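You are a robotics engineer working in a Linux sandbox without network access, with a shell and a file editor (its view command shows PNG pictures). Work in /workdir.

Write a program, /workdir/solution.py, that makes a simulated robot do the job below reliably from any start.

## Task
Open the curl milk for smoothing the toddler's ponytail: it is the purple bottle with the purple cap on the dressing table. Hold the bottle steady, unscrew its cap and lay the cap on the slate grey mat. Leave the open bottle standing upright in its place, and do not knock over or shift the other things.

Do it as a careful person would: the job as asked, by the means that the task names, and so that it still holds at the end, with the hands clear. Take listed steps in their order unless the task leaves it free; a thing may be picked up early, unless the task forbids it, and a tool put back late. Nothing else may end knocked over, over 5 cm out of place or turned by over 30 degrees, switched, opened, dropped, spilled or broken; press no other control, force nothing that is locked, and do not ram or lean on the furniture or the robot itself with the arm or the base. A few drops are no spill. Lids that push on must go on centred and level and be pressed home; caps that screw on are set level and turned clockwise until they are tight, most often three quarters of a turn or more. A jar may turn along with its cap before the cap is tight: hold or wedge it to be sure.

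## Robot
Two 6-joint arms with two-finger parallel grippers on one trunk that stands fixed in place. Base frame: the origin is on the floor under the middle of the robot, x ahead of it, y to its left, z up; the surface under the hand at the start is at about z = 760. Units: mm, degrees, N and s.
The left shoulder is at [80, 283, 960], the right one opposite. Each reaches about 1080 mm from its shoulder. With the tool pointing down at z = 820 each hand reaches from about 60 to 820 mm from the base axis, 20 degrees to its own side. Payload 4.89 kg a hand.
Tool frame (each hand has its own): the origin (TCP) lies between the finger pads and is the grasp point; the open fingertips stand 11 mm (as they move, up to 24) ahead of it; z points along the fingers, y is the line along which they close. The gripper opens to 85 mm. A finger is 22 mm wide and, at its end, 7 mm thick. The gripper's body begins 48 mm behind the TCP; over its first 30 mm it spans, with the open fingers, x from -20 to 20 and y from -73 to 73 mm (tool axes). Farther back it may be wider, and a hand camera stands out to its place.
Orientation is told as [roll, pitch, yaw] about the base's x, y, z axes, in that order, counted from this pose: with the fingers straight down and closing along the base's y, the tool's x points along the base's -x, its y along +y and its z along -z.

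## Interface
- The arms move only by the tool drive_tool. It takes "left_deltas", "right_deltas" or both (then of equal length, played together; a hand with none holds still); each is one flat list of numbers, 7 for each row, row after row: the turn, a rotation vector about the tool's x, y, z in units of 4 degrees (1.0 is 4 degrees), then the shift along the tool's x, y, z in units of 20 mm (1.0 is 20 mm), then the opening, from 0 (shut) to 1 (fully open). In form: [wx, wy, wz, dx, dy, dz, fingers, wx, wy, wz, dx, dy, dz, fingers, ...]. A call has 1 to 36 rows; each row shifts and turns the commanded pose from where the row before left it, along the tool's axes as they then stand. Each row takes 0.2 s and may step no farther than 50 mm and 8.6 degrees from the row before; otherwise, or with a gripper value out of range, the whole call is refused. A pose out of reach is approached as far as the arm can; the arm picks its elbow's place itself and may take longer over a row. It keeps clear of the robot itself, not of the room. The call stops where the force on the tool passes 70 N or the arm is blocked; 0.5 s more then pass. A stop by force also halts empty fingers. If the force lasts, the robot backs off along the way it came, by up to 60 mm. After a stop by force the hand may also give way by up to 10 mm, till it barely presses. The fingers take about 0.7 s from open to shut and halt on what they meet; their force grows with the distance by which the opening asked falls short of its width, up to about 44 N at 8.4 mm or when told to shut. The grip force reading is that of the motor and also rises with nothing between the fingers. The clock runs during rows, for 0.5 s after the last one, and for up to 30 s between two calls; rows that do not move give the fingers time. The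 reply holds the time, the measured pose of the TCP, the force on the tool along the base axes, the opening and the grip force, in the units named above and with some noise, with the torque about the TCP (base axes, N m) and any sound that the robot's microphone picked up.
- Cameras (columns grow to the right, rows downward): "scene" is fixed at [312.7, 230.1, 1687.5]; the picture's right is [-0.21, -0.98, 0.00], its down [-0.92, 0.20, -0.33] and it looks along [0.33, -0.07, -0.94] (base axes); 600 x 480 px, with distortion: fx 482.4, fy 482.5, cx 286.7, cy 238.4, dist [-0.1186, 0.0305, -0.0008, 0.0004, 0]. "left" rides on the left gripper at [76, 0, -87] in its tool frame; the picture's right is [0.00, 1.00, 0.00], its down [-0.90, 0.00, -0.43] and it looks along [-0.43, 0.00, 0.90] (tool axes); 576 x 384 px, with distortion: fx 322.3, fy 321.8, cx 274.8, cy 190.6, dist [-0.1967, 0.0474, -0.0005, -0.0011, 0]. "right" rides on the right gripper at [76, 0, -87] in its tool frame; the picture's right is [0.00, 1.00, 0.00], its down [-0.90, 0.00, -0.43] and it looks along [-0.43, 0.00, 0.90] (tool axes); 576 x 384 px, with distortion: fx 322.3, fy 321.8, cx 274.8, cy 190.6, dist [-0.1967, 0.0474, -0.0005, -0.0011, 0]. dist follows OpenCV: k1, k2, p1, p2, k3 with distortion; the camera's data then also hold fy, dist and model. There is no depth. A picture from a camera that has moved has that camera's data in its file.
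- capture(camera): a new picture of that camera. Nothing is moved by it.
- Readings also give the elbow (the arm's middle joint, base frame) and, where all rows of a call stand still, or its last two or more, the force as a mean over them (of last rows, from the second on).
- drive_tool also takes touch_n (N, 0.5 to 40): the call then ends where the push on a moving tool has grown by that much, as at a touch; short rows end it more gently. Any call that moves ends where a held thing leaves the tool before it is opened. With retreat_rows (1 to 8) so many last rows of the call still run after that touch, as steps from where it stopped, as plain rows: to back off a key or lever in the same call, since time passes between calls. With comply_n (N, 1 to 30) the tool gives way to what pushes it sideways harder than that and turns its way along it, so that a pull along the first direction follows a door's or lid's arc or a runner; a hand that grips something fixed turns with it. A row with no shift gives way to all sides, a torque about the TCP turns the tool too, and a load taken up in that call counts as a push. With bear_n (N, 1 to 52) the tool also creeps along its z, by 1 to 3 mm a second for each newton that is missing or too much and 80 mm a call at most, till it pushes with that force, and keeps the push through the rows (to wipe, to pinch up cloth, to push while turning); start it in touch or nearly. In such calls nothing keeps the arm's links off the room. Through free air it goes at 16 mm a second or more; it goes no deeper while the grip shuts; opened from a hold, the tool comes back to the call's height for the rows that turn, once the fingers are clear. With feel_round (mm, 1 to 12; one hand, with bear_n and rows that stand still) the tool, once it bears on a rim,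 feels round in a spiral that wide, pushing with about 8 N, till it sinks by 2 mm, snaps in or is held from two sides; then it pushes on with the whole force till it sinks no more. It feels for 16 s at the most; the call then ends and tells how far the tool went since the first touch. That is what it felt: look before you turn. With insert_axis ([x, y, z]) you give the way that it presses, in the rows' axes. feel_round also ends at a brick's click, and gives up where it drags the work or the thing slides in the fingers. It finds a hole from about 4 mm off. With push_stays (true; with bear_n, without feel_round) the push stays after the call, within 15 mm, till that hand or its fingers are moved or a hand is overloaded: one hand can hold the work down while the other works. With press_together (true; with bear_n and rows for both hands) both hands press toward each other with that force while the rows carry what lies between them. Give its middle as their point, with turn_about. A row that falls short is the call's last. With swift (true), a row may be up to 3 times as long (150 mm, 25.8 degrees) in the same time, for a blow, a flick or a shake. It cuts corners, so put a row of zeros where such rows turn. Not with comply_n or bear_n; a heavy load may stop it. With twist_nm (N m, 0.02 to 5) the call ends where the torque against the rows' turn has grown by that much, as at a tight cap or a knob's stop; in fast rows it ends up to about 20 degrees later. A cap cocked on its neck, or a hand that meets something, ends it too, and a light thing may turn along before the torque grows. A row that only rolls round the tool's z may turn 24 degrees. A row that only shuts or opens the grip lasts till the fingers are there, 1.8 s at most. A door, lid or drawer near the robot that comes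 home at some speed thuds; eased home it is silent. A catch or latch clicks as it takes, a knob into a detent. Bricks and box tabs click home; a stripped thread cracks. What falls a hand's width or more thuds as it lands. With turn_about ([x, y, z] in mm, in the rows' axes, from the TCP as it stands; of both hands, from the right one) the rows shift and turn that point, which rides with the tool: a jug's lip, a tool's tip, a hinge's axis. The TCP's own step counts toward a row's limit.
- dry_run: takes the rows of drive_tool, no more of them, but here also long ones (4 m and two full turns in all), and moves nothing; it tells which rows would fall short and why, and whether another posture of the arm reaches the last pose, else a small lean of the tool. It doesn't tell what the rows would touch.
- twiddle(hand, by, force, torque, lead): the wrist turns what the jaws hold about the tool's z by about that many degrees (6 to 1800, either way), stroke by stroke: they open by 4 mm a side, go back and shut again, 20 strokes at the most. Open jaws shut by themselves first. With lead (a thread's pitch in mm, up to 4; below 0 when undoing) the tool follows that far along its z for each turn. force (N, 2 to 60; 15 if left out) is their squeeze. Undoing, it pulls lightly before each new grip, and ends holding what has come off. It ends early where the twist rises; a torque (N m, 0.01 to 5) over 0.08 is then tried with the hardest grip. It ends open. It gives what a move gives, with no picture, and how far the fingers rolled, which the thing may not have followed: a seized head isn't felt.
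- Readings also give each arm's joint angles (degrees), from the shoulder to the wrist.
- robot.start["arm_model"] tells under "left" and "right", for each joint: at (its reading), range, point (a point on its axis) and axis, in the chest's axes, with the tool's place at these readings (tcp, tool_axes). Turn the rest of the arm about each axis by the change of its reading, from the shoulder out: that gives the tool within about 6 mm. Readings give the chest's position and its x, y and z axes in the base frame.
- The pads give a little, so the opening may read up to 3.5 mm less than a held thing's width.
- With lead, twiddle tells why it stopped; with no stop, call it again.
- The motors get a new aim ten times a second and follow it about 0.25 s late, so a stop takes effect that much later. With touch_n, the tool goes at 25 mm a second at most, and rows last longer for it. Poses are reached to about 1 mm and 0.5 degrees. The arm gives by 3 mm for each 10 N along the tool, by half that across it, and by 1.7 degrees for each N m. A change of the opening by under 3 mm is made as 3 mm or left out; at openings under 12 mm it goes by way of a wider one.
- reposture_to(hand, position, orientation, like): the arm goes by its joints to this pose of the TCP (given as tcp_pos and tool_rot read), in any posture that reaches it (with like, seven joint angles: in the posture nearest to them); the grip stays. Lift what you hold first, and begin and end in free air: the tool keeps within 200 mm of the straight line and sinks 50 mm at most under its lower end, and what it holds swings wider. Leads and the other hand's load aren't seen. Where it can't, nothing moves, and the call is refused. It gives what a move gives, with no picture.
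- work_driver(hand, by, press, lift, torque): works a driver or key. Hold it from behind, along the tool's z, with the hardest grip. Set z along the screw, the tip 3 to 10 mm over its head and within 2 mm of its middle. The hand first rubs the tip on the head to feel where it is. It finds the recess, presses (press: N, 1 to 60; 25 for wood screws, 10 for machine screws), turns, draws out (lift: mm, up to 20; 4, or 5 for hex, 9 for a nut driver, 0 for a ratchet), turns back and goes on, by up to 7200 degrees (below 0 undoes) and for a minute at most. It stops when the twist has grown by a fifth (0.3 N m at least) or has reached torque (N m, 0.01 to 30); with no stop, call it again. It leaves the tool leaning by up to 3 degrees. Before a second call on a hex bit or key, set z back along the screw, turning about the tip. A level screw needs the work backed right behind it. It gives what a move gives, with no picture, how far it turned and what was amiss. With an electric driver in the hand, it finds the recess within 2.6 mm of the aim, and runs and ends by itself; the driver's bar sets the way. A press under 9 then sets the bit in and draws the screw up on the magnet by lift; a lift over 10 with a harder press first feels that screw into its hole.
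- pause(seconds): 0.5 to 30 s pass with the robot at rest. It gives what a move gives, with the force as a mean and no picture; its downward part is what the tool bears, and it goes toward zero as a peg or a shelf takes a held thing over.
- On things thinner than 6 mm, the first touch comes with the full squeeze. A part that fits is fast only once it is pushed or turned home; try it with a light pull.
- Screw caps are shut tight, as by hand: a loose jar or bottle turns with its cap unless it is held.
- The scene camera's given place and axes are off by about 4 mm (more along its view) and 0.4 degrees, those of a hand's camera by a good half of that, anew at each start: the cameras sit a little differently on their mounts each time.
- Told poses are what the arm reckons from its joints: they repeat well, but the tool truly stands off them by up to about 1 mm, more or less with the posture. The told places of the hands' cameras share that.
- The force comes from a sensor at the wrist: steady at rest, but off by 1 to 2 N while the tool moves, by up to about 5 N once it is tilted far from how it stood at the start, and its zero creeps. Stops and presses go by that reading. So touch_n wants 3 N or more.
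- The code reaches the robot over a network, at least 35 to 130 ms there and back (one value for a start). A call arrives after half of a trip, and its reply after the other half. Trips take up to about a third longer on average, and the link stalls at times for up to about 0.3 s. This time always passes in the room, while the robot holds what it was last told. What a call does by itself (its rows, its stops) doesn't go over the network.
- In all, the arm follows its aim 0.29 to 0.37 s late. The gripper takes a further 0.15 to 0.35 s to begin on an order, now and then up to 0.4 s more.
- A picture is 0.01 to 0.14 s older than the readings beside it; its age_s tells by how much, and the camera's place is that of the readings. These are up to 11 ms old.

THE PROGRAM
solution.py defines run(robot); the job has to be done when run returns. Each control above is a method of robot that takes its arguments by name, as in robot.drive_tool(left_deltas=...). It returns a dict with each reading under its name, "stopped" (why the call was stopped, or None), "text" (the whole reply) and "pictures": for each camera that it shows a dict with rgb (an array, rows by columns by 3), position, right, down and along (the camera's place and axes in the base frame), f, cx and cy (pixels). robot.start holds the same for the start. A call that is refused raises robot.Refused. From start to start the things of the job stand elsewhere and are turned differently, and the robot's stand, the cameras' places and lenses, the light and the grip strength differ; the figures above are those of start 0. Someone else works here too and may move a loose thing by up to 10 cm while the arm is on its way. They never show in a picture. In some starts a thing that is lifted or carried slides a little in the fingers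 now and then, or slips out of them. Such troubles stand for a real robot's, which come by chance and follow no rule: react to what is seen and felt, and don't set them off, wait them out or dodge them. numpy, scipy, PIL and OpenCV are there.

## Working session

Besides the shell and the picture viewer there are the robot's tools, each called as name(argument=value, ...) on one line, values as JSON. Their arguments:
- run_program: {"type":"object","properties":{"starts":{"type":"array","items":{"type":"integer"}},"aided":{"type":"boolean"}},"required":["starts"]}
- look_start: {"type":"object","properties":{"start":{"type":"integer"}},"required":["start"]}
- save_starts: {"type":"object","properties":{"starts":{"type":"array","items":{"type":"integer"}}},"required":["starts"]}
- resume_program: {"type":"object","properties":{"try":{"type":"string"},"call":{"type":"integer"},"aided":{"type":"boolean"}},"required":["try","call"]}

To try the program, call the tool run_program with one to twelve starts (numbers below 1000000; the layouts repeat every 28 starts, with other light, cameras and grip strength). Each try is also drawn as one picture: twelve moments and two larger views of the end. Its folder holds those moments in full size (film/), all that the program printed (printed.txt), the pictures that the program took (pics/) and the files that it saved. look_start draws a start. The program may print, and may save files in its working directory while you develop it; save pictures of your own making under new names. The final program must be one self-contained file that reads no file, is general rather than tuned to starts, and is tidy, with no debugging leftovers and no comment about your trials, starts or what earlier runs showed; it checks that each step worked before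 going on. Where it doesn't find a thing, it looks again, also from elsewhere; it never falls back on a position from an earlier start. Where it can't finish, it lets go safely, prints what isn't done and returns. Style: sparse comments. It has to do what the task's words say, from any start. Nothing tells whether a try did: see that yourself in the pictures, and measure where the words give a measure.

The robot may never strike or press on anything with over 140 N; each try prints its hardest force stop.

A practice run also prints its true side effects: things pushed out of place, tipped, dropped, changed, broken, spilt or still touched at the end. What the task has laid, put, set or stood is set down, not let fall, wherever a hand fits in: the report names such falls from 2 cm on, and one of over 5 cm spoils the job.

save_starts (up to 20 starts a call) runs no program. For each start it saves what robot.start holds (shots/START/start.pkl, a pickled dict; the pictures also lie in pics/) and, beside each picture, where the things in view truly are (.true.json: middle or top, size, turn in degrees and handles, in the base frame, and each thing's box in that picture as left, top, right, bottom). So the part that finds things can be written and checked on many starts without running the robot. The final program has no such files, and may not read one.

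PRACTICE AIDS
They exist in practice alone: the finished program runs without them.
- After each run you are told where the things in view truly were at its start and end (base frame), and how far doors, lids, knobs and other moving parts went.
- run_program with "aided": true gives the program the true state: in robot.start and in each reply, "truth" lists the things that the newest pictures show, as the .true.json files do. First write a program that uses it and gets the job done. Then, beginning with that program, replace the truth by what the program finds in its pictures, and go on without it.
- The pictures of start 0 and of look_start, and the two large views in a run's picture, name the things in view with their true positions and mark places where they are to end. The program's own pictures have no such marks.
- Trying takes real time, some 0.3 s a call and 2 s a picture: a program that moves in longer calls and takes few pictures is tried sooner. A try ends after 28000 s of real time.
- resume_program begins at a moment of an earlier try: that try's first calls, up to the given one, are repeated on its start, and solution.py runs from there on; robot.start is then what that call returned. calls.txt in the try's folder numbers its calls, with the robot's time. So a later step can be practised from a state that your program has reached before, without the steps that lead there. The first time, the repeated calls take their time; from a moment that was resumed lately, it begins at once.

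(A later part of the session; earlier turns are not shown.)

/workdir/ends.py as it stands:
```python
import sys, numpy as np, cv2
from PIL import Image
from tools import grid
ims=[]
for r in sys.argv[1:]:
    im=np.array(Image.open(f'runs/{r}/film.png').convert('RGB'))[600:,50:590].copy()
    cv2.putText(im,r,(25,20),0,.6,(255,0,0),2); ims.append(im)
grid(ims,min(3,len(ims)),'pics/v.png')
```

View /workdir/pics/v.png

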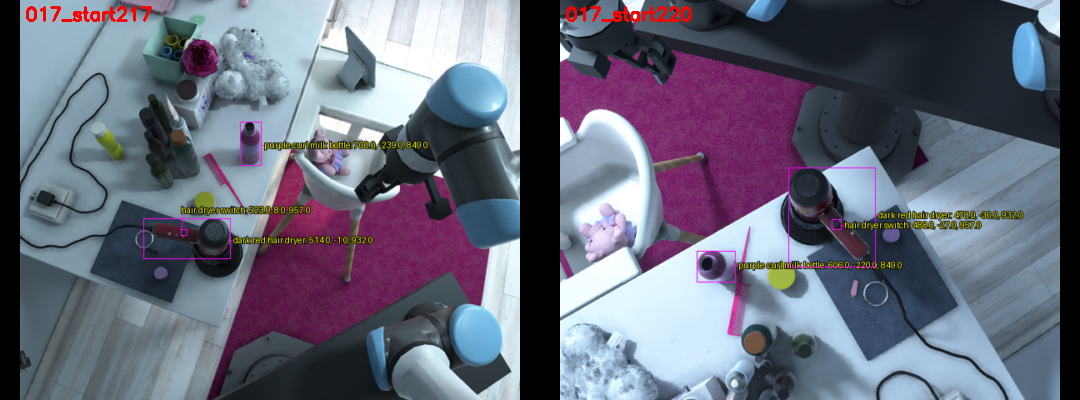

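run_program(starts=[28000,56001,84004,112007,140008,168009,196010])

```text
start 28000: the program ran to its end; ended at 222 s after 111 calls; force stops 0; side effects: none; picture: runs/018_start28000/film.png
truly, at the start (base frame, mm): purple curl milk bottle middle [707.0, 117.0, 849.0], turned -142.0 degrees; slate grey heat mat top [474.0, 106.0, 765.0], turned -45.0 degrees; brown bottle cap middle [671.0, -70.0, 953.0], turned -15.0 degrees; hair dryer switch middle [453.0, 8.0, 957.0], slid to -0.0 (shut 0.0, open 24.0); dark red hair dryer middle [443.0, -1.0, 932.0], turned 55.0 degrees; black bottle cap middle [667.0, 11.0, 917.0], turned -80.0 degrees; pine green shampoo bottle middle [671.0, -70.0, 861.0], turned -15.0 degrees; spray can button middle [752.0, -87.0, 908.0], slid to -0.0 (shut 0.0, open 3.0); yellow jar lid middle [554.0, -64.0, 791.0], turned -15.0 degrees; purple bottle cap middle [707.0, 117.0, 931.0], turned -142.0 degrees; grey balm cap middle [709.0, -61.0, 839.0], turned -15.0 degrees; black bottle cap middle [748.0, -4.0, 889.0], turned 105.0 degrees; yellow-lidded pomade jar middle [554.0, -64.0, 777.0], turned -15.0 degrees; dark olive lotion bottle middle [667.0, 11.0, 844.0], turned -80.0 degrees; black bottle cap middle [793.0, -23.0, 909.0], turned -115.0 degrees; spiral dryer stand middle [416.0, -37.0, 839.0], turned -45.0 degrees
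truly, at the end (base frame, mm): purple curl milk bottle middle [705.0, 117.0, 849.0], turned -140.0 degrees; slate grey heat mat top [474.0, 106.0, 765.0], turned -45.0 degrees; dark red hair dryer middle [443.0, -1.0, 932.0], turned 55.0 degrees; hair dryer switch middle [453.0, 8.0, 957.0], slid to -0.0 (shut 0.0, open 24.0); purple bottle cap middle [428.0, 136.0, 775.0], turned -27.0 degrees
truly, parts that move: hair dryer switch slides from 0 (shut) to 24 (open) mm: -0 at the start, -0 to -0 on the way, -0 at the end; spray can button slides from 0 (shut) to 3 (open) mm: -0 at the start, -0 to -0 on the way, -0 at the end; rose hair slide tongue turns from 0 (shut) to 45 (open) degrees: -0 at the start, -0 to -0 on the way, -0 at the end

start 56001: the program ran to its end; ended at 224 s after 111 calls; force stops 0; side effects: none; picture: runs/018_start56001/film.png
truly, at the start (base frame, mm): purple curl milk bottle middle [710.0, 132.0, 849.0], turned 67.0 degrees; slate grey heat mat top [474.0, 106.0, 765.0], turned -45.0 degrees; brown bottle cap middle [671.0, -70.0, 953.0], turned -15.0 degrees; hair dryer switch middle [453.0, 8.0, 957.0], slid to -0.0 (shut 0.0, open 24.0); dark red hair dryer middle [443.0, -1.0, 932.0], turned 55.0 degrees; black bottle cap middle [667.0, 11.0, 917.0], turned -80.0 degrees; spray can button middle [752.0, -87.0, 908.0], slid to -0.0 (shut 0.0, open 3.0); pine green shampoo bottle middle [671.0, -70.0, 861.0], turned -15.0 degrees; yellow jar lid middle [554.0, -64.0, 791.0], turned -15.0 degrees; grey balm cap middle [709.0, -61.0, 839.0], turned -15.0 degrees; pink silk peony middle [870.0, -219.0, 937.0], turned -18.0 degrees; black bottle cap middle [748.0, -4.0, 889.0], turned 105.0 degrees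; yellow-lidded pomade jar middle [554.0, -64.0, 777.0], turned -15.0 degrees; black bottle cap middle [793.0, -23.0, 909.0], turned -115.0 degrees; purple bottle cap middle [710.0, 132.0, 931.0], turned 67.0 degrees; spiral dryer stand middle [416.0, -37.0, 839.0], turned -45.0 degrees
truly, at the end (base frame, mm): purple curl milk bottle middle [710.0, 131.0, 849.0], turned 67.0 degrees; slate grey heat mat top [474.0, 106.0, 765.0], turned -45.0 degrees; dark red hair dryer middle [443.0, -1.0, 932.0], turned 55.0 degrees; hair dryer switch middle [453.0, 8.0, 957.0], slid to -0.0 (shut 0.0, open 24.0); purple bottle cap middle [427.0, 139.0, 775.0], turned 179.0 degrees
truly, parts that move: hair dryer switch slides from 0 (shut) to 24 (open) mm: -0 at the start, -0 to -0 on the way, -0 at the end; spray can button slides from 0 (shut) to 3 (open) mm: -0 at the start, -0 to -0 on the way, -0 at the end; rose hair slide tongue turns from 0 (shut) to 45 (open) degrees: -0 at the start, -0 to -0 on the way, -0 at the end

start 84004: the program ran to its end; ended at 228 s after 111 calls; force stops 0; side effects: none; picture: runs/018_start84004/film.png
truly, at the start (base frame, mm): purple curl milk bottle middle [732.0, 78.0, 849.0], turned 120.0 degrees; slate grey heat mat top [474.0, 106.0, 765.0], turned -45.0 degrees; brown bottle cap middle [671.0, -70.0, 953.0], turned -15.0 degrees; hair dryer switch middle [453.0, 8.0, 957.0], slid to -0.0 (shut 0.0, open 24.0); dark red hair dryer middle [443.0, -1.0, 932.0], turned 55.0 degrees; black bottle cap middle [667.0, 11.0, 917.0], turned -80.0 degrees; spray can button middle [752.0, -87.0, 908.0], slid to -0.0 (shut 0.0, open 3.0); pine green shampoo bottle middle [671.0, -70.0, 861.0],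 turned -15.0 degrees; purple bottle cap middle [732.0, 78.0, 931.0], turned 120.0 degrees; black bottle cap middle [748.0, -4.0, 889.0], turned 105.0 degrees; grey balm cap middle [709.0, -61.0, 839.0], turned -15.0 degrees; yellow jar lid middle [554.0, -64.0, 791.0], turned -15.0 degrees; black bottle cap middle [793.0, -23.0, 909.0], turned -115.0 degrees; black hair slide middle [499.0, 120.0, 767.0], turned 50.0 degrees; dark olive lotion bottle middle [667.0, 11.0, 844.0], turned -80.0 degrees; slate grey heat mat middle [513.0, 135.0, 762.0], turned -45.0 degrees
truly, at the end (base frame, mm): purple curl milk bottle middle [732.0, 78.0, 849.0], turned 119.0 degrees; slate grey heat mat top [474.0, 106.0, 765.0], turned -45.0 degrees; dark red hair dryer middle [443.0, -1.0, 932.0], turned 55.0 degrees; hair dryer switch middle [453.0, 8.0, 957.0], slid to -0.0 (shut 0.0, open 24.0); purple bottle cap middle [426.0, 134.0, 775.0], turned -123.0 degrees
truly, parts that move: hair dryer switch slides from 0 (shut) to 24 (open) mm: -0 at the start, -0 to -0 on the way, -0 at the end; spray can button slides from 0 (shut) to 3 (open) mm: -0 at the start, -0 to -0 on the way, -0 at the end

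start 112007: the program ran to its end; ended at 226 s after 111 calls; force stops 0; side effects: none; picture: runs/018_start112007/film.png
truly, at the start (base frame, mm): purple curl milk bottle middle [745.0, 162.0, 849.0], turned -29.0 degrees; slate grey heat mat top [509.0, 141.0, 765.0], turned -45.0 degrees; hair dryer switch middle [488.0, 43.0, 957.0], slid to -0.0 (shut 0.0, open 24.0); dark red hair dryer middle [478.0, 34.0, 932.0], turned 55.0 degrees; brown bottle cap middle [707.0, -35.0, 953.0], turned -15.0 degrees; black bottle cap middle [702.0, 46.0, 917.0], turned -80.0 degrees; spiral dryer stand middle [452.0, -2.0, 839.0], turned -45.0 degrees; purple bottle cap middle [745.0, 162.0, 931.0], turned -29.0 degrees; yellow jar lid middle [589.0, -28.0, 791.0], turned -15.0 degrees; pine green shampoo bottle middle [707.0, -35.0, 861.0], turned -15.0 degrees; yellow-lidded pomade jar middle [589.0, -28.0, 777.0], turned -15.0 degrees; spray can button middle [787.0, -52.0, 908.0], slid to -0.0 (shut 0.0, open 3.0); grey balm cap middle [745.0, -26.0, 839.0], turned -15.0 degrees; dark olive lotion bottle middle [702.0, 46.0, 844.0], turned -80.0 degrees; black bottle cap middle [783.0, 31.0, 889.0], turned 105.0 degrees; black hair slide middle [535.0, 155.0, 767.0], turned 50.0 degrees
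truly, at the end (base frame, mm): purple curl milk bottle middle [745.0, 161.0, 849.0], turned -29.0 degrees; slate grey heat mat top [509.0, 141.0, 765.0], turned -45.0 degrees; hair dryer switch middle [488.0, 43.0, 957.0], slid to -0.0 (shut 0.0, open 24.0); dark red hair dryer middle [478.0, 34.0, 932.0], turned 55.0 degrees; purple bottle cap middle [456.0, 166.0, 775.0], turned 130.0 degrees
truly, parts that move: hair dryer switch slides from 0 (shut) to 24 (open) mm: -0 at the start, -0 to -0 on the way, -0 at the end; spray can button slides from 0 (shut) to 3 (open) mm: -0 at the start, -0 to -0 on the way, -0 at the end; rose hair slide tongue turns from 0 (shut) to 45 (open) degrees: -0 at the start, -0 to -0 on the way, -0 at the end

start 140008: the program ran to its end; ended at 232 s after 111 calls; force stops 0; side effects: none; picture: runs/018_start140008/film.png
truly, at the start (base frame, mm): purple curl milk bottle middle [716.0, 91.0, 849.0], turned -174.0 degrees; slate grey heat mat top [474.0, 106.0, 765.0], turned -45.0 degrees; brown bottle cap middle [671.0, -70.0, 953.0], turned -15.0 degrees; hair dryer switch middle [453.0, 8.0, 957.0], slid to -0.0 (shut 0.0, open 24.0); dark red hair dryer middle [443.0, -1.0, 932.0], turned 55.0 degrees; black bottle cap middle [667.0, 11.0, 917.0], turned -80.0 degrees; pine green shampoo bottle middle [671.0, -70.0, 861.0], turned -15.0 degrees; spray can button middle [752.0, -87.0, 908.0], slid to -0.0 (shut 0.0, open 3.0); yellow jar lid middle [554.0, -64.0, 791.0], turned -15.0 degrees; grey balm cap middle [709.0, -61.0, 839.0], turned -15.0 degrees; black bottle cap middle [748.0, -4.0, 889.0], turned 105.0 degrees; purple bottle cap middle [716.0, 91.0, 931.0], turned -174.0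 degrees; dark olive lotion bottle middle [667.0, 11.0, 844.0], turned -80.0 degrees; black bottle cap middle [793.0, -22.0, 909.0], turned -115.0 degrees; yellow-lidded pomade jar middle [554.0, -64.0, 777.0], turned -15.0 degrees; spiral dryer stand middle [416.0, -37.0, 839.0], turned -45.0 degrees
truly, at the end (base frame, mm): purple curl milk bottle middle [717.0, 89.0, 849.0], turned -174.0 degrees; slate grey heat mat top [474.0, 106.0, 765.0], turned -45.0 degrees; dark red hair dryer middle [443.0, -1.0, 932.0], turned 55.0 degrees; hair dryer switch middle [453.0, 8.0, 957.0], slid to -0.0 (shut 0.0, open 24.0); purple bottle cap middle [426.0, 140.0, 775.0], turned -45.0 degrees
truly, parts that move: hair dryer switch slides from 0 (shut) to 24 (open) mm: -0 at the start, -0 to -0 on the way, -0 at the end; spray can button slides from 0 (shut) to 3 (open) mm: -0 at the start, -0 to -0 on the way, -0 at the end; rose hair slide tongue turns from 0 (shut) to 45 (open) degrees: -0 at the start, -0 to -0 on the way, -0 at the end; black hair slide tongue turns from 0 (shut) to 45 (open) degrees: -0 at the start, -0 to -0 on the way, -0 at the end

start 168009: the program ran to its end; ended at 226 s after 111 calls; force stops 0; side effects: none; picture: runs/018_start168009/film.png
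truly, at the start (base frame, mm): purple curl milk bottle middle [747.0, 93.0, 849.0], turned -131.0 degrees; slate grey heat mat top [509.0, 71.0, 765.0], turned -45.0 degrees; hair dryer switch middle [488.0, -27.0, 957.0], slid to -0.0 (shut 0.0, open 24.0); dark red hair dryer middle [478.0, -36.0, 932.0], turned 55.0 degrees; brown bottle cap middle [707.0, -105.0, 953.0], turned -15.0 degrees; black bottle cap middle [702.0, -24.0, 917.0], turned -80.0 degrees; pine green shampoo bottle middle [707.0, -105.0, 861.0], turned -15.0 degrees; spray can button middle [787.0, -122.0, 908.0], slid to -0.0 (shut 0.0, open 3.0); yellow jar lid middle [589.0, -99.0, 791.0], turned -15.0 degrees; spiral dryer stand middle [452.0, -73.0, 839.0], turned -45.0 degrees; purple bottle cap middle [747.0, 93.0, 931.0], turned -131.0 degrees; black bottle cap middle [783.0, -40.0, 889.0], turned 105.0 degrees; grey balm cap middle [745.0, -96.0, 839.0], turned -15.0 degrees; yellow-lidded pomade jar middle [589.0, -99.0, 777.0], turned -15.0 degrees; dark olive lotion bottle middle [702.0, -24.0, 844.0], turned -80.0 degrees; black bottle cap middle [829.0, -58.0, 909.0], turned -115.0 degrees
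truly, at the end (base frame, mm): purple curl milk bottle middle [747.0, 93.0, 849.0], turned -132.0 degrees; slate grey heat mat top [509.0, 71.0, 765.0], turned -45.0 degrees; dark red hair dryer middle [478.0, -36.0, 932.0], turned 55.0 degrees; hair dryer switch middle [488.0, -27.0, 957.0], slid to -0.0 (shut 0.0, open 24.0)
truly, parts that move: hair dryer switch slides from 0 (shut) to 24 (open) mm: -0 at the start, -0 to -0 on the way, -0 at the end; spray can button slides from 0 (shut) to 3 (open) mm: -0 at the start, -0 to -0 on the way, -0 at the end; rose hair slide tongue turns from 0 (shut) to 45 (open) degrees: -0 at the start, -0 to -0 on the way, -0 at the end

start 196010: the program ran to its end; ended at 224 s after 111 calls; force stops 0; side effects: none; picture: runs/018_start196010/film.png
truly, at the start (base frame, mm): purple curl milk bottle middle [715.0, 105.0, 849.0], turned 124.0 degrees; slate grey heat mat top [474.0, 106.0, 765.0], turned -45.0 degrees; brown bottle cap middle [671.0, -70.0, 953.0], turned -15.0 degrees; hair dryer switch middle [453.0, 8.0, 957.0], slid to -0.0 (shut 0.0, open 24.0); dark red hair dryer middle [443.0, -1.0, 932.0], turned 55.0 degrees; black bottle cap middle [667.0, 11.0, 917.0], turned -80.0 degrees; spray can button middle [752.0, -87.0, 908.0], slid to -0.0 (shut 0.0, open 3.0); pine green shampoo bottle middle [671.0, -70.0, 861.0], turned -15.0 degrees; black bottle cap middle [748.0, -4.0, 889.0], turned 105.0 degrees; purple bottle cap middle [715.0, 105.0, 931.0], turned 124.0 degrees; grey balm cap middle [709.0, -61.0, 839.0], turned -15.0 degrees; black bottle cap middle [793.0, -23.0, 909.0], turned -115.0 degrees; yellow jar lid middle [554.0, -64.0, 791.0], turned -15.0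 degrees; dark olive lotion bottle middle [667.0, 11.0, 844.0], turned -80.0 degrees; yellow-lidded pomade jar middle [554.0, -64.0, 777.0], turned -15.0 degrees; pink silk peony middle [870.0, -219.0, 937.0], turned -18.0 degrees
truly, at the end (base frame, mm): purple curl milk bottle middle [715.0, 106.0, 849.0], turned 125.0 degrees; slate grey heat mat top [474.0, 106.0, 765.0], turned -45.0 degrees; dark red hair dryer middle [443.0, -1.0, 932.0], turned 55.0 degrees; hair dryer switch middle [453.0, 8.0, 957.0], slid to -0.0 (shut 0.0, open 24.0); purple bottle cap middle [423.0, 135.0, 775.0], turned -116.0 degrees
truly, parts that move: hair dryer switch slides from 0 (shut) to 24 (open) mm: -0 at the start, -0 to -0 on the way, -0 at the end; spray can button slides from 0 (shut) to 3 (open) mm: -0 at the start, -0 to -0 on the way, -0 at the end
```

```bash
cd /workdir && cat runs/018_*/printed.txt; python ends.py 018_start168009
```

```text
(no output)
```

View /workdir/pics/v.png

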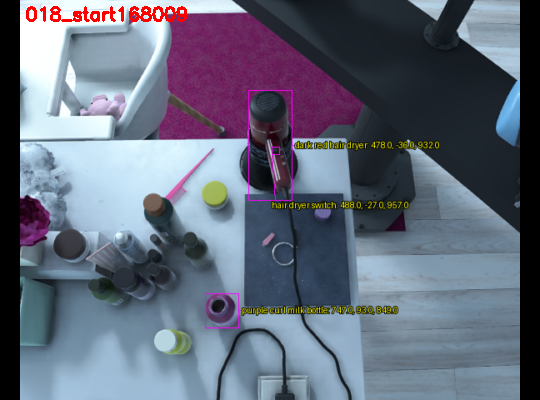

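run_program(starts=[280002,308003,336005,364006,392011,420012,448013])

```text
start 280002: the program ran to its end; ended at 216 s after 109 calls; force stops 0; side effects: none; picture: runs/019_start280002/film.png
truly, at the start (base frame, mm): purple curl milk bottle middle [651.0, -179.0, 849.0], turned 57.0 degrees; slate grey heat mat top [474.0, 106.0, 765.0], turned -45.0 degrees; hair dryer switch middle [453.0, 8.0, 957.0], slid to -0.0 (shut 0.0, open 24.0); black bottle cap middle [667.0, 11.0, 917.0], turned -80.0 degrees; purple bottle cap middle [651.0, -179.0, 931.0], turned 57.0 degrees; dark red hair dryer middle [443.0, -1.0, 932.0], turned 55.0 degrees; brown bottle cap middle [671.0, -70.0, 953.0], turned -15.0 degrees; dark olive lotion bottle middle [667.0, 11.0, 844.0], turned -80.0 degrees; silver bangle middle [539.0, 127.0, 767.0], turned -45.0 degrees; black hair slide middle [499.0, 120.0, 767.0], turned 50.0 degrees; black bottle cap middle [748.0, -4.0, 889.0], turned 105.0 degrees; white bottle cap middle [813.0, 106.0, 913.0], turned -45.0 degrees; rose hair slide middle [540.0, 83.0, 767.0], turned 3.0 degrees; slate grey heat mat middle [513.0, 135.0, 762.0], turned -45.0 degrees; pine green shampoo bottle middle [671.0, -70.0, 861.0], turned -15.0 degrees; black bottle cap middle [793.0, -22.0, 909.0], turned -115.0 degrees
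truly, at the end (base frame, mm): purple curl milk bottle middle [650.0, -178.0, 849.0], turned 57.0 degrees; slate grey heat mat top [474.0, 106.0, 765.0], turned -45.0 degrees; dark red hair dryer middle [443.0, -1.0, 932.0], turned 55.0 degrees; hair dryer switch middle [453.0, 8.0, 957.0], slid to -0.0 (shut 0.0, open 24.0); purple bottle cap middle [423.0, 136.0, 775.0], turned 66.0 degrees
truly, parts that move: hair dryer switch slides from 0 (shut) to 24 (open) mm: -0 at the start, -0 to -0 on the way, -0 at the end; spray can button slides from 0 (shut) to 3 (open) mm: -0 at the start, -0 to -0 on the way, -0 at the end; left little drawer slides from 0 (shut) to 52 (open) mm: 0 at the start, 0 to 0 on the way, 0 at the end

start 308003: the program ran to its end; ended at 217 s after 109 calls; force stops 0; side effects: none; picture: runs/019_start308003/film.png
truly, at the start (base frame, mm): purple curl milk bottle middle [636.0, -166.0, 849.0], turned 102.0 degrees; slate grey heat mat top [474.0, 106.0, 765.0], turned -45.0 degrees; hair dryer switch middle [453.0, 8.0, 957.0], slid to -0.0 (shut 0.0, open 24.0); black bottle cap middle [667.0, 11.0, 917.0], turned -80.0 degrees; dark red hair dryer middle [443.0, -1.0, 932.0], turned 55.0 degrees; brown bottle cap middle [671.0, -70.0, 953.0], turned -15.0 degrees; purple bottle cap middle [636.0, -166.0, 931.0], turned 102.0 degrees; black bottle cap middle [748.0, -4.0, 889.0], turned 105.0 degrees; dark olive lotion bottle middle [667.0, 11.0, 844.0], turned -80.0 degrees; white bottle cap middle [813.0, 106.0, 913.0], turned -45.0 degrees; pine green shampoo bottle middle [671.0, -70.0, 861.0], turned -15.0 degrees; rose hair slide middle [540.0, 83.0, 767.0], turned 3.0 degrees; silver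 bangle middle [539.0, 127.0, 767.0], turned -45.0 degrees; black bottle cap middle [793.0, -23.0, 909.0], turned -115.0 degrees; black hair slide middle [499.0, 120.0, 767.0], turned 50.0 degrees; slate grey heat mat middle [513.0, 135.0, 762.0], turned -45.0 degrees
truly, at the end (base frame, mm): purple curl milk bottle middle [639.0, -165.0, 849.0], turned 100.0 degrees; slate grey heat mat top [474.0, 106.0, 765.0], turned -45.0 degrees; dark red hair dryer middle [443.0, -1.0, 932.0], turned 55.0 degrees; hair dryer switch middle [453.0, 8.0, 957.0], slid to -0.0 (shut 0.0, open 24.0); purple bottle cap middle [421.0, 121.0, 775.0], turned 109.0 degrees
truly, parts that move: hair dryer switch slides from 0 (shut) to 24 (open) mm: -0 at the start, -0 to -0 on the way, -0 at the end; spray can button slides from 0 (shut) to 3 (open) mm: -0 at the start, -0 to -0 on the way, -0 at the end; left little drawer slides from 0 (shut) to 52 (open) mm: 0 at the start, 0 to 0 on the way, 0 at the end

start 336005: the program ran to its end; ended at 222 s after 109 calls; force stops 0; side effects: none; picture: runs/019_start336005/film.png
truly, at the start (base frame, mm): purple curl milk bottle middle [576.0, -194.0, 849.0], turned -70.0 degrees; slate grey heat mat top [474.0, 106.0, 765.0], turned -45.0 degrees; hair dryer switch middle [453.0, 8.0, 957.0], slid to -0.0 (shut 0.0, open 24.0); purple bottle cap middle [576.0, -194.0, 931.0], turned -70.0 degrees; dark red hair dryer middle [443.0, -1.0, 932.0], turned 55.0 degrees; black bottle cap middle [667.0, 11.0, 917.0], turned -80.0 degrees; brown bottle cap middle [671.0, -70.0, 953.0], turned -15.0 degrees; spiral dryer stand middle [416.0, -37.0, 839.0], turned -45.0 degrees; black hair slide middle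 [499.0, 120.0, 767.0], turned 50.0 degrees; dark olive lotion bottle middle [667.0, 11.0, 844.0], turned -80.0 degrees; black bottle cap middle [748.0, -4.0, 889.0], turned 105.0 degrees; rose hair slide middle [540.0, 83.0, 767.0], turned 3.0 degrees; silver bangle middle [539.0, 127.0, 767.0], turned -45.0 degrees; slate grey heat mat middle [513.0, 135.0, 762.0], turned -45.0 degrees; pine green shampoo bottle middle [671.0, -70.0, 861.0], turned -15.0 degrees; spray can button middle [752.0, -87.0, 908.0], slid to -0.0 (shut 0.0, open 3.0)
truly, at the end (base frame, mm): purple curl milk bottle middle [578.0, -195.0, 849.0], turned -71.0 degrees; slate grey heat mat top [474.0, 106.0, 765.0], turned -45.0 degrees; dark red hair dryer middle [443.0, -1.0, 932.0], turned 55.0 degrees; hair dryer switch middle [453.0, 8.0, 957.0], slid to -0.0 (shut 0.0, open 24.0); purple bottle cap middle [428.0, 121.0, 775.0], turned -97.0 degrees
truly, parts that move: hair dryer switch slides from 0 (shut) to 24 (open) mm: -0 at the start, -0 to -0 on the way, -0 at the end; spray can button slides from 0 (shut) to 3 (open) mm: -0 at the start, -0 to -0 on the way, -0 at the end; left little drawer slides from 0 (shut) to 52 (open) mm: 0 at the start, 0 to 0 on the way, 0 at the end

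start 364006: the program ran to its end; ended at 208 s after 103 calls; force stops 0; side effects: none; picture: runs/019_start364006/film.png
truly, at the start (base frame, mm): purple curl milk bottle middle [706.0, -184.0, 849.0], turned 120.0 degrees; slate grey heat mat top [474.0, 106.0, 765.0], turned -45.0 degrees; hair dryer switch middle [453.0, 8.0, 957.0], slid to -0.0 (shut 0.0, open 24.0); black bottle cap middle [667.0, 11.0, 917.0], turned -80.0 degrees; dark red hair dryer middle [443.0, -1.0, 932.0], turned 55.0 degrees; brown bottle cap middle [671.0, -70.0, 953.0], turned -15.0 degrees; dark olive lotion bottle middle [667.0, 11.0, 844.0], turned -80.0 degrees; black bottle cap middle [748.0, -4.0, 889.0], turned 105.0 degrees; pine green shampoo bottle middle [671.0, -70.0, 861.0], turned -15.0 degrees; white bottle cap middle [813.0, 106.0, 913.0], turned -45.0 degrees; rose hair slide middle [540.0, 83.0, 767.0], turned 3.0 degrees; silver bangle middle [539.0, 127.0, 767.0], turned -45.0 degrees; black hair slide middle [499.0, 120.0, 767.0], turned 50.0 degrees; black bottle cap middle [793.0, -22.0, 909.0], turned -115.0 degrees; slate grey heat mat middle [513.0, 135.0, 762.0], turned -45.0 degrees; spray can button middle [752.0, -87.0, 908.0], slid to -0.0 (shut 0.0, open 3.0)
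truly, at the end (base frame, mm): purple curl milk bottle middle [707.0, -184.0, 849.0], turned 119.0 degrees; slate grey heat mat top [474.0, 106.0, 765.0], turned -45.0 degrees; dark red hair dryer middle [443.0, -1.0, 932.0], turned 55.0 degrees; hair dryer switch middle [453.0, 8.0, 957.0], slid to -0.0 (shut 0.0, open 24.0); purple bottle cap middle [423.0, 122.0, 775.0], turned 7.0 degrees
truly, parts that move: hair dryer switch slides from 0 (shut) to 24 (open) mm: -0 at the start, -0 to -0 on the way, -0 at the end; spray can button slides from 0 (shut) to 3 (open) mm: -0 at the start, -0 to -0 on the way, -0 at the end; left little drawer slides from 0 (shut) to 52 (open) mm: 0 at the start, 0 to 0 on the way, 0 at the end; black hair slide tongue turns from 0 (shut) to 45 (open) degrees: -0 at the start, -0 to -0 on the way, -0 at the end; rose hair slide tongue turns from 0 (shut) to 45 (open) degrees: -0 at the start, -0 to -0 on the way, -0 at the end

start 392011: the program ran to its end; ended at 225 s after 109 calls; force stops 0; side effects: none; picture: runs/019_start392011/film.png
truly, at the start (base frame, mm): purple curl milk bottle middle [686.0, -143.0, 849.0], turned -55.0 degrees; slate grey heat mat top [509.0, 141.0, 765.0], turned -45.0 degrees; hair dryer switch middle [488.0, 43.0, 957.0], slid to -0.0 (shut 0.0, open 24.0); dark red hair dryer middle [478.0, 34.0, 932.0], turned 55.0 degrees; black bottle cap middle [702.0, 46.0, 917.0], turned -80.0 degrees; brown bottle cap middle [707.0, -35.0, 953.0], turned -15.0 degrees; purple bottle cap middle [686.0, -143.0, 931.0], turned -55.0 degrees; black hair slide middle [535.0, 155.0, 767.0], turned 50.0 degrees; silver bangle middle [575.0, 162.0, 767.0], turned -45.0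 degrees; slate grey heat mat middle [548.0, 170.0, 762.0], turned -45.0 degrees; rose hair slide middle [576.0, 118.0, 767.0], turned 3.0 degrees; dark olive lotion bottle middle [702.0, 46.0, 844.0], turned -80.0 degrees; spiral dryer stand middle [452.0, -2.0, 839.0], turned -45.0 degrees; black bottle cap middle [783.0, 31.0, 889.0], turned 105.0 degrees; yellow jar lid middle [589.0, -28.0, 791.0], turned -15.0 degrees; pine green shampoo bottle middle [707.0, -35.0, 861.0], turned -15.0 degrees
truly, at the end (base frame, mm): purple curl milk bottle middle [689.0, -143.0, 849.0], turned -54.0 degrees; slate grey heat mat top [509.0, 141.0, 765.0], turned -45.0 degrees; hair dryer switch middle [488.0, 43.0, 957.0], slid to -0.0 (shut 0.0, open 24.0); dark red hair dryer middle [478.0, 34.0, 932.0], turned 55.0 degrees; purple bottle cap middle [454.0, 167.0, 775.0], turned -45.0 degrees
truly, parts that move: hair dryer switch slides from 0 (shut) to 24 (open) mm: -0 at the start, -0 to -0 on the way, -0 at the end; spray can button slides from 0 (shut) to 3 (open) mm: -0 at the start, -0 to -0 on the way, -0 at the end; left little drawer slides from 0 (shut) to 52 (open) mm: 0 at the start, 0 to 0 on the way, 0 at the end

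start 420012: the program ran to its end; ended at 228 s after 111 calls; force stops 0; side effects: none; picture: runs/019_start420012/film.png
truly, at the start (base frame, mm): purple curl milk bottle middle [735.0, 146.0, 849.0], turned -35.0 degrees; slate grey heat mat top [474.0, 106.0, 765.0], turned -45.0 degrees; brown bottle cap middle [671.0, -70.0, 953.0], turned -15.0 degrees; hair dryer switch middle [453.0, 8.0, 957.0], slid to -0.0 (shut 0.0, open 24.0); dark red hair dryer middle [443.0, -1.0, 932.0], turned 55.0 degrees; black bottle cap middle [667.0, 11.0, 917.0], turned -80.0 degrees; spray can button middle [752.0, -87.0, 908.0], slid to -0.0 (shut 0.0, open 3.0); pine green shampoo bottle middle [671.0, -70.0, 861.0], turned -15.0 degrees; yellow jar lid middle [554.0, -64.0, 791.0], turned -15.0 degrees; grey balm cap middle [709.0, -61.0, 839.0], turned -15.0 degrees; black bottle cap middle [748.0, -4.0, 889.0], turned 105.0 degrees; pink silk peony middle [870.0, -219.0, 937.0], turned -18.0 degrees; black bottle cap middle [793.0, -23.0, 909.0], turned -115.0 degrees; purple bottle cap middle [735.0, 146.0, 931.0], turned -35.0 degrees; yellow-lidded pomade jar middle [554.0, -64.0, 777.0], turned -15.0 degrees; hair dryer plug middle [750.0, 325.0, 808.0], turned -45.0 degrees
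truly, at the end (base frame, mm): purple curl milk bottle middle [735.0, 145.0, 849.0], turned -33.0 degrees; slate grey heat mat top [474.0, 106.0, 765.0], turned -45.0 degrees; dark red hair dryer middle [443.0, -1.0, 932.0], turned 55.0 degrees; hair dryer switch middle [453.0, 8.0, 957.0], slid to -0.0 (shut 0.0, open 24.0); purple bottle cap middle [426.0, 136.0, 775.0], turned 104.0 degrees
truly, parts that move: hair dryer switch slides from 0 (shut) to 24 (open) mm: -0 at the start, -0 to -0 on the way, -0 at the end; spray can button slides from 0 (shut) to 3 (open) mm: -0 at the start, -0 to -0 on the way, -0 at the end

start 448013: the program ran to its end; ended at 208 s after 103 calls; force stops 0; side effects: none; picture: runs/019_start448013/film.png
truly, at the start (base frame, mm): purple curl milk bottle middle [718.0, -151.0, 849.0], turned 131.0 degrees; slate grey heat mat top [509.0, 141.0, 765.0], turned -45.0 degrees; hair dryer switch middle [488.0, 43.0, 957.0], slid to -0.0 (shut 0.0, open 24.0); dark red hair dryer middle [478.0, 34.0, 932.0], turned 55.0 degrees; black bottle cap middle [702.0, 46.0, 917.0], turned -80.0 degrees; purple bottle cap middle [718.0, -151.0, 931.0], turned 131.0 degrees; brown bottle cap middle [707.0, -35.0, 953.0], turned -15.0 degrees; black hair slide middle [535.0, 155.0, 767.0], turned 50.0 degrees; silver bangle middle [575.0, 162.0, 767.0], turned -45.0 degrees; slate grey heat mat middle [548.0, 170.0, 762.0], turned -45.0 degrees; rose hair slide middle [576.0, 118.0, 767.0], turned 3.0 degrees; dark olive lotion bottle middle [702.0, 46.0, 844.0], turned -80.0 degrees; black bottle cap middle [783.0, 31.0, 889.0], turned 105.0 degrees; white bottle cap middle [849.0, 141.0, 913.0], turned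 -45.0 degrees; spiral dryer stand middle [452.0, -2.0, 839.0], turned -45.0 degrees; pine green shampoo bottle middle [707.0, -35.0, 861.0], turned -15.0 degrees
truly, at the end (base frame, mm): purple curl milk bottle middle [718.0, -150.0, 849.0], turned 131.0 degrees; slate grey heat mat top [509.0, 141.0, 765.0], turned -45.0 degrees; hair dryer switch middle [488.0, 43.0, 957.0], slid to -0.0 (shut 0.0, open 24.0); purple bottle cap middle [454.0, 169.0, 775.0], turned 10.0 degrees; dark red hair dryer middle [478.0, 34.0, 932.0], turned 55.0 degrees
truly, parts that move: hair dryer switch slides from 0 (shut) to 24 (open) mm: -0 at the start, -0 to -0 on the way, -0 at the end; spray can button slides from 0 (shut) to 3 (open) mm: -0 at the start, -0 to -0 on the way, -0 at the end; left little drawer slides from 0 (shut) to 52 (open) mm: 0 at the start, 0 to 0 on the way, 0 at the end
```

run_program(starts=[476014,504015,532016,560017,588018,616019,644020])

```text
start 476014: the program ran to its end; ended at 202 s after 103 calls; force stops 0; side effects: none; picture: runs/020_start476014/film.png
truly, at the start (base frame, mm): purple curl milk bottle middle [607.0, -194.0, 849.0], turned 162.0 degrees; slate grey heat mat top [474.0, 106.0, 765.0], turned -45.0 degrees; hair dryer switch middle [453.0, 8.0, 957.0], slid to -0.0 (shut 0.0, open 24.0); black bottle cap middle [667.0, 11.0, 917.0], turned -80.0 degrees; dark red hair dryer middle [443.0, -1.0, 932.0], turned 55.0 degrees; brown bottle cap middle [671.0, -70.0, 953.0], turned -15.0 degrees; grey tablet middle [729.0, -650.0, 856.0], turned 6.0 degrees; purple bottle cap middle [607.0, -194.0, 931.0], turned 162.0 degrees; silver bangle middle [539.0, 127.0, 767.0], turned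 -45.0 degrees; black hair slide middle [499.0, 120.0, 767.0], turned 50.0 degrees; slate grey heat mat middle [513.0, 135.0, 762.0], turned -45.0 degrees; rose hair slide middle [540.0, 83.0, 767.0], turned 3.0 degrees; dark olive lotion bottle middle [667.0, 11.0, 844.0], turned -80.0 degrees; white bottle cap middle [813.0, 106.0, 913.0], turned -45.0 degrees; black bottle cap middle [748.0, -4.0, 889.0], turned 105.0 degrees; grey tablet stand middle [729.0, -655.0, 813.0], turned 6.0 degrees
truly, at the end (base frame, mm): purple curl milk bottle middle [604.0, -193.0, 849.0], turned 163.0 degrees; slate grey heat mat top [474.0, 106.0, 765.0], turned -45.0 degrees; dark red hair dryer middle [443.0, -1.0, 932.0], turned 55.0 degrees; hair dryer switch middle [453.0, 8.0, 957.0], slid to -0.0 (shut 0.0, open 24.0); purple bottle cap middle [424.0, 121.0, 775.0], turned 64.0 degrees
truly, parts that move: hair dryer switch slides from 0 (shut) to 24 (open) mm: -0 at the start, -0 to -0 on the way, -0 at the end; high chair tray slides from 0 (shut) to 70 (open) mm: 0 at the start, 0 to 0 on the way, 0 at the end; spray can button slides from 0 (shut) to 3 (open) mm: -0 at the start, -0 to -0 on the way, -0 at the end; left little drawer slides from 0 (shut) to 52 (open) mm: 0 at the start, 0 to 0 on the way, 0 at the end

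start 504015: the program ran to its end; ended at 208 s after 105 calls; force stops 0; side effects: none; picture: runs/020_start504015/film.png
truly, at the start (base frame, mm): purple curl milk bottle middle [706.0, 132.0, 849.0], turned 17.0 degrees; slate grey heat mat top [474.0, 106.0, 765.0], turned -45.0 degrees; brown bottle cap middle [671.0, -70.0, 953.0], turned -15.0 degrees; hair dryer switch middle [453.0, 8.0, 957.0], slid to -0.0 (shut 0.0, open 24.0); dark red hair dryer middle [443.0, -1.0, 932.0], turned 55.0 degrees; black bottle cap middle [667.0, 11.0, 917.0], turned -80.0 degrees; spray can button middle [752.0, -87.0, 908.0], slid to -0.0 (shut 0.0, open 3.0); pine green shampoo bottle middle [671.0, -70.0, 861.0], turned -15.0 degrees; pink silk peony middle [870.0, -219.0, 937.0], turned -18.0 degrees; black bottle cap middle [748.0, -4.0, 889.0], turned 105.0 degrees; grey balm cap middle [709.0, -61.0, 839.0], turned -15.0 degrees; yellow jar lid middle [554.0, -64.0, 791.0], turned -15.0 degrees; black bottle cap middle [793.0, -23.0, 909.0], turned -115.0 degrees; hair dryer plug middle [750.0, 325.0, 808.0], turned -45.0 degrees; brown jar lid middle [828.0, -147.0, 897.0], turned -15.0 degrees; purple bottle cap middle [706.0, 132.0, 931.0], turned 17.0 degrees
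truly, at the end (base frame, mm): purple curl milk bottle middle [707.0, 132.0, 849.0], turned 16.0 degrees; slate grey heat mat top [474.0, 106.0, 765.0], turned -45.0 degrees; dark red hair dryer middle [443.0, -1.0, 932.0], turned 55.0 degrees; hair dryer switch middle [453.0, 8.0, 957.0], slid to -0.0 (shut 0.0, open 24.0); purple bottle cap middle [426.0, 135.0, 775.0], turned 48.0 degrees
truly, parts that move: hair dryer switch slides from 0 (shut) to 24 (open) mm: -0 at the start, -0 to -0 on the way, -0 at the end; spray can button slides from 0 (shut) to 3 (open) mm: -0 at the start, -0 to -0 on the way, -0 at the end; rose hair slide tongue turns from 0 (shut) to 45 (open) degrees: -0 at the start, -0 to -0 on the way, -0 at the end

start 532016: the program ran to its end; ended at 219 s after 109 calls; force stops 0; side effects: none; picture: runs/020_start532016/film.png
truly, at the start (base frame, mm): purple curl milk bottle middle [683.0, -153.0, 849.0], turned 62.0 degrees; slate grey heat mat top [509.0, 141.0, 765.0], turned -45.0 degrees; hair dryer switch middle [488.0, 43.0, 957.0], slid to -0.0 (shut 0.0, open 24.0); dark red hair dryer middle [478.0, 34.0, 932.0], turned 55.0 degrees; black bottle cap middle [702.0, 46.0, 917.0], turned -80.0 degrees; brown bottle cap middle [707.0, -35.0, 953.0], turned -15.0 degrees; dark olive lotion bottle middle [702.0, 46.0, 844.0], turned -80.0 degrees; black bottle cap middle [783.0, 31.0, 889.0], turned 105.0 degrees; rose hair slide middle [576.0, 118.0, 767.0], turned 3.0 degrees; black hair slide middle [535.0, 155.0, 767.0], turned 50.0 degrees; pine green shampoo bottle middle [707.0, -35.0, 861.0], turned -15.0 degrees; silver bangle middle [575.0, 162.0, 767.0], turned -45.0 degrees;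 spiral dryer stand middle [452.0, -2.0, 839.0], turned -45.0 degrees; yellow jar lid middle [589.0, -28.0, 791.0], turned -15.0 degrees; slate grey heat mat middle [548.0, 170.0, 762.0], turned -45.0 degrees; purple bottle cap middle [683.0, -153.0, 931.0], turned 62.0 degrees
truly, at the end (base frame, mm): purple curl milk bottle middle [684.0, -151.0, 849.0], turned 62.0 degrees; slate grey heat mat top [509.0, 141.0, 765.0], turned -45.0 degrees; hair dryer switch middle [488.0, 43.0, 957.0], slid to -0.0 (shut 0.0, open 24.0); dark red hair dryer middle [478.0, 34.0, 932.0], turned 55.0 degrees; purple bottle cap middle [455.0, 153.0, 775.0], turned 70.0 degrees
truly, parts that move: hair dryer switch slides from 0 (shut) to 24 (open) mm: -0 at the start, -0 to -0 on the way, -0 at the end; spray can button slides from 0 (shut) to 3 (open) mm: -0 at the start, -0 to -0 on the way, -0 at the end; tablet power button slides from 0 (shut) to 1 (open) mm: -0 at the start, -0 to -0 on the way, -0 at the end; left little drawer slides from 0 (shut) to 52 (open) mm: 0 at the start, 0 to 0 on the way, 0 at the end

start 560017: the program ran to its end; ended at 203 s after 103 calls; force stops 0; side effects: none; picture: runs/020_start560017/film.png
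truly, at the start (base frame, mm): purple curl milk bottle middle [763.0, -131.0, 849.0], turned -148.0 degrees; slate grey heat mat top [509.0, 142.0, 765.0], turned -45.0 degrees; hair dryer switch middle [488.0, 43.0, 957.0], slid to -0.0 (shut 0.0, open 24.0); dark red hair dryer middle [478.0, 35.0, 932.0], turned 55.0 degrees; black bottle cap middle [702.0, 47.0, 917.0], turned -80.0 degrees; brown bottle cap middle [707.0, -34.0, 953.0], turned -15.0 degrees; purple bottle cap middle [763.0, -131.0, 931.0], turned -148.0 degrees; black hair slide middle [535.0, 156.0, 767.0], turned 50.0 degrees; dark olive lotion bottle middle [702.0, 47.0, 844.0], turned -80.0 degrees; silver bangle middle [575.0, 162.0, 767.0], turned -45.0 degrees; rose hair slide middle [576.0, 118.0, 767.0], turned 3.0 degrees; slate grey heat mat middle [548.0, 171.0, 762.0], turned -45.0 degrees; black bottle cap middle [783.0, 31.0, 889.0], turned 105.0 degrees; spiral dryer stand middle [452.0, -2.0, 839.0], turned -45.0 degrees; pine green shampoo bottle middle [707.0, -34.0, 861.0], turned -15.0 degrees; white bottle cap middle [848.0, 142.0, 913.0], turned -45.0 degrees
truly, at the end (base frame, mm): purple curl milk bottle middle [765.0, -131.0, 849.0], turned -149.0 degrees; slate grey heat mat top [509.0, 142.0, 765.0], turned -45.0 degrees; hair dryer switch middle [488.0, 43.0, 957.0], slid to -0.0 (shut 0.0, open 24.0); dark red hair dryer middle [478.0, 35.0, 932.0], turned 55.0 degrees; purple bottle cap middle [454.0, 167.0, 775.0], turned 67.0 degrees
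truly, parts that move: hair dryer switch slides from 0 (shut) to 24 (open) mm: -0 at the start, -0 to -0 on the way, -0 at the end; spray can button slides from 0 (shut) to 3 (open) mm: -0 at the start, -0 to -0 on the way, -0 at the end; left little drawer slides from 0 (shut) to 52 (open) mm: 0 at the start, 0 to 0 on the way, 0 at the end; black hair slide tongue turns from 0 (shut) to 45 (open) degrees: -0 at the start, -0 to -0 on the way, -0 at the end

start 588018: the program ran to its end; ended at 208 s after 105 calls; force stops 0; side effects: none; picture: runs/020_start588018/film.png
truly, at the start (base frame, mm): purple curl milk bottle middle [727.0, 83.0, 849.0], turned -48.0 degrees; slate grey heat mat top [474.0, 106.0, 765.0], turned -45.0 degrees; brown bottle cap middle [671.0, -70.0, 953.0], turned -15.0 degrees; hair dryer switch middle [453.0, 8.0, 957.0], slid to -0.0 (shut 0.0, open 24.0); dark red hair dryer middle [443.0, -1.0, 932.0], turned 55.0 degrees; purple bottle cap middle [727.0, 83.0, 931.0], turned -48.0 degrees; black bottle cap middle [667.0, 11.0, 917.0], turned -80.0 degrees; hair dryer plug middle [750.0, 325.0, 808.0], turned -45.0 degrees; spray can button middle [752.0, -87.0, 908.0], slid to -0.0 (shut 0.0, open 3.0); pine green shampoo bottle middle [671.0, -70.0, 861.0], turned -15.0 degrees; white bottle cap middle [813.0, 106.0, 913.0], turned -45.0 degrees; pink silk peony middle [870.0, -219.0, 937.0], turned -18.0 degrees; yellow jar lid middle [554.0, -64.0, 791.0], turned -15.0 degrees; grey balm cap middle [709.0, -61.0, 839.0], turned -15.0 degrees; black bottle cap middle [748.0, -4.0, 889.0], turned 105.0 degrees; black bottle cap middle [793.0, -23.0, 909.0], turned -115.0 degrees
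truly, at the end (base frame, mm): purple curl milk bottle middle [728.0, 84.0, 849.0], turned -46.0 degrees; slate grey heat mat top [474.0, 106.0, 765.0], turned -45.0 degrees; dark red hair dryer middle [443.0, -1.0, 932.0], turned 55.0 degrees; hair dryer switch middle [453.0, 8.0, 957.0], slid to -0.0 (shut 0.0, open 24.0); purple bottle cap middle [425.0, 136.0, 775.0], turned -22.0 degrees
truly, parts that move: hair dryer switch slides from 0 (shut) to 24 (open) mm: -0 at the start, -0 to -0 on the way, -0 at the end; spray can button slides from 0 (shut) to 3 (open) mm: -0 at the start, -0 to -0 on the way, -0 at the end

start 616019: the program ran to its end; ended at 219 s after 109 calls; force stops 0; side effects: none; picture: runs/020_start616019/film.png
truly, at the start (base frame, mm): purple curl milk bottle middle [581.0, -170.0, 849.0], turned -162.0 degrees; slate grey heat mat top [474.0, 106.0, 765.0], turned -45.0 degrees; hair dryer switch middle [453.0, 8.0, 957.0], slid to -0.0 (shut 0.0, open 24.0); black bottle cap middle [667.0, 11.0, 917.0], turned -80.0 degrees; dark red hair dryer middle [443.0, -1.0, 932.0], turned 55.0 degrees; purple bottle cap middle [581.0, -170.0, 931.0], turned -162.0 degrees; brown bottle cap middle [671.0, -70.0, 953.0], turned -15.0 degrees; white bottle cap middle [813.0, 106.0, 913.0], turned -45.0 degrees; black bottle cap middle [748.0, -4.0, 889.0], turned 105.0 degrees; dark olive lotion bottle middle [667.0, 11.0, 844.0], turned -80.0 degrees; silver bangle middle [539.0, 127.0, 767.0], turned -45.0 degrees; black hair slide middle [499.0, 120.0, 767.0], turned 50.0 degrees; slate grey heat mat middle [513.0, 135.0, 762.0], turned -45.0 degrees; rose hair slide middle [540.0, 83.0, 767.0], turned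 3.0 degrees; black bottle cap middle [793.0, -23.0, 909.0], turned -115.0 degrees; pine green shampoo bottle middle [671.0, -70.0, 861.0], turned -15.0 degrees
truly, at the end (base frame, mm): purple curl milk bottle middle [580.0, -169.0, 849.0], turned -161.0 degrees; slate grey heat mat top [474.0, 106.0, 765.0], turned -45.0 degrees; dark red hair dryer middle [443.0, -1.0, 932.0], turned 55.0 degrees; hair dryer switch middle [453.0, 8.0, 957.0], slid to -0.0 (shut 0.0, open 24.0); purple bottle cap middle [424.0, 122.0, 775.0], turned -172.0 degrees
truly, parts that move: hair dryer switch slides from 0 (shut) to 24 (open) mm: -0 at the start, -0 to -0 on the way, -0 at the end; spray can button slides from 0 (shut) to 3 (open) mm: -0 at the start, -0 to -0 on the way, -0 at the end

start 644020: the program ran to its end; ended at 230 s after 111 calls; force stops 0; side effects: none; picture: runs/020_start644020/film.png
truly, at the start (base frame, mm): purple curl milk bottle middle [701.0, 112.0, 849.0], turned -79.0 degrees; slate grey heat mat top [474.0, 106.0, 765.0], turned -45.0 degrees; brown bottle cap middle [671.0, -70.0, 953.0], turned -15.0 degrees; hair dryer switch middle [453.0, 8.0, 957.0], slid to -0.0 (shut 0.0, open 24.0); dark red hair dryer middle [443.0, -1.0, 932.0], turned 55.0 degrees; black bottle cap middle [667.0, 11.0, 917.0], turned -80.0 degrees; spray can button middle [752.0, -87.0, 908.0], slid to -0.0 (shut 0.0, open 3.0); pine green shampoo bottle middle [671.0, -70.0, 861.0], turned -15.0 degrees; black bottle cap middle [748.0, -4.0, 889.0], turned 105.0 degrees; grey balm cap middle [709.0, -61.0, 839.0], turned -15.0 degrees; yellow jar lid middle [554.0, -64.0, 791.0], turned -15.0 degrees; purple bottle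 cap middle [701.0, 112.0, 931.0], turned -79.0 degrees; black bottle cap middle [793.0, -23.0, 909.0], turned -115.0 degrees; dark olive lotion bottle middle [667.0, 11.0, 844.0], turned -80.0 degrees; yellow-lidded pomade jar middle [554.0, -64.0, 777.0], turned -15.0 degrees; spiral dryer stand middle [416.0, -37.0, 839.0], turned -45.0 degrees
truly, at the end (base frame, mm): purple curl milk bottle middle [701.0, 111.0, 849.0], turned -81.0 degrees; slate grey heat mat top [474.0, 106.0, 765.0], turned -45.0 degrees; dark red hair dryer middle [443.0, -1.0, 932.0], turned 55.0 degrees; hair dryer switch middle [453.0, 8.0, 957.0], slid to -0.0 (shut 0.0, open 24.0); purple bottle cap middle [426.0, 121.0, 775.0], turned 83.0 degrees
truly, parts that move: hair dryer switch slides from 0 (shut) to 24 (open) mm: -0 at the start, -0 to -0 on the way, -0 at the end; spray can button slides from 0 (shut) to 3 (open) mm: -0 at the start, -0 to -0 on the way, -0 at the end; rose hair slide tongue turns from 0 (shut) to 45 (open) degrees: -0 at the start, -0 to -0 on the way, -0 at the end
```

```bash
cd /workdir && cmp solution.py runs/020_start644020/solution.py && cmp solution.py main.py && echo identical; cat runs/01[789]_*/printed.txt runs/020_*/printed.txt | wc -c; grep -nE "open\(|truth|pickle|_log" solution.py; grep -n "print(" solution.py; awk 'length>120' solution.py | wc -l
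```

```text
identical
0
883:            print("Not done: the open bottle is not seen standing in its place.")
905:            print(f"Setback: {trouble}.")
911:        print(f"Not done: the hands are not clear, as {trouble}.")
913:        print("Not done: the cap is not on the mat." if job.unscrewed else "Not done: the bottle is not open.")
0
```

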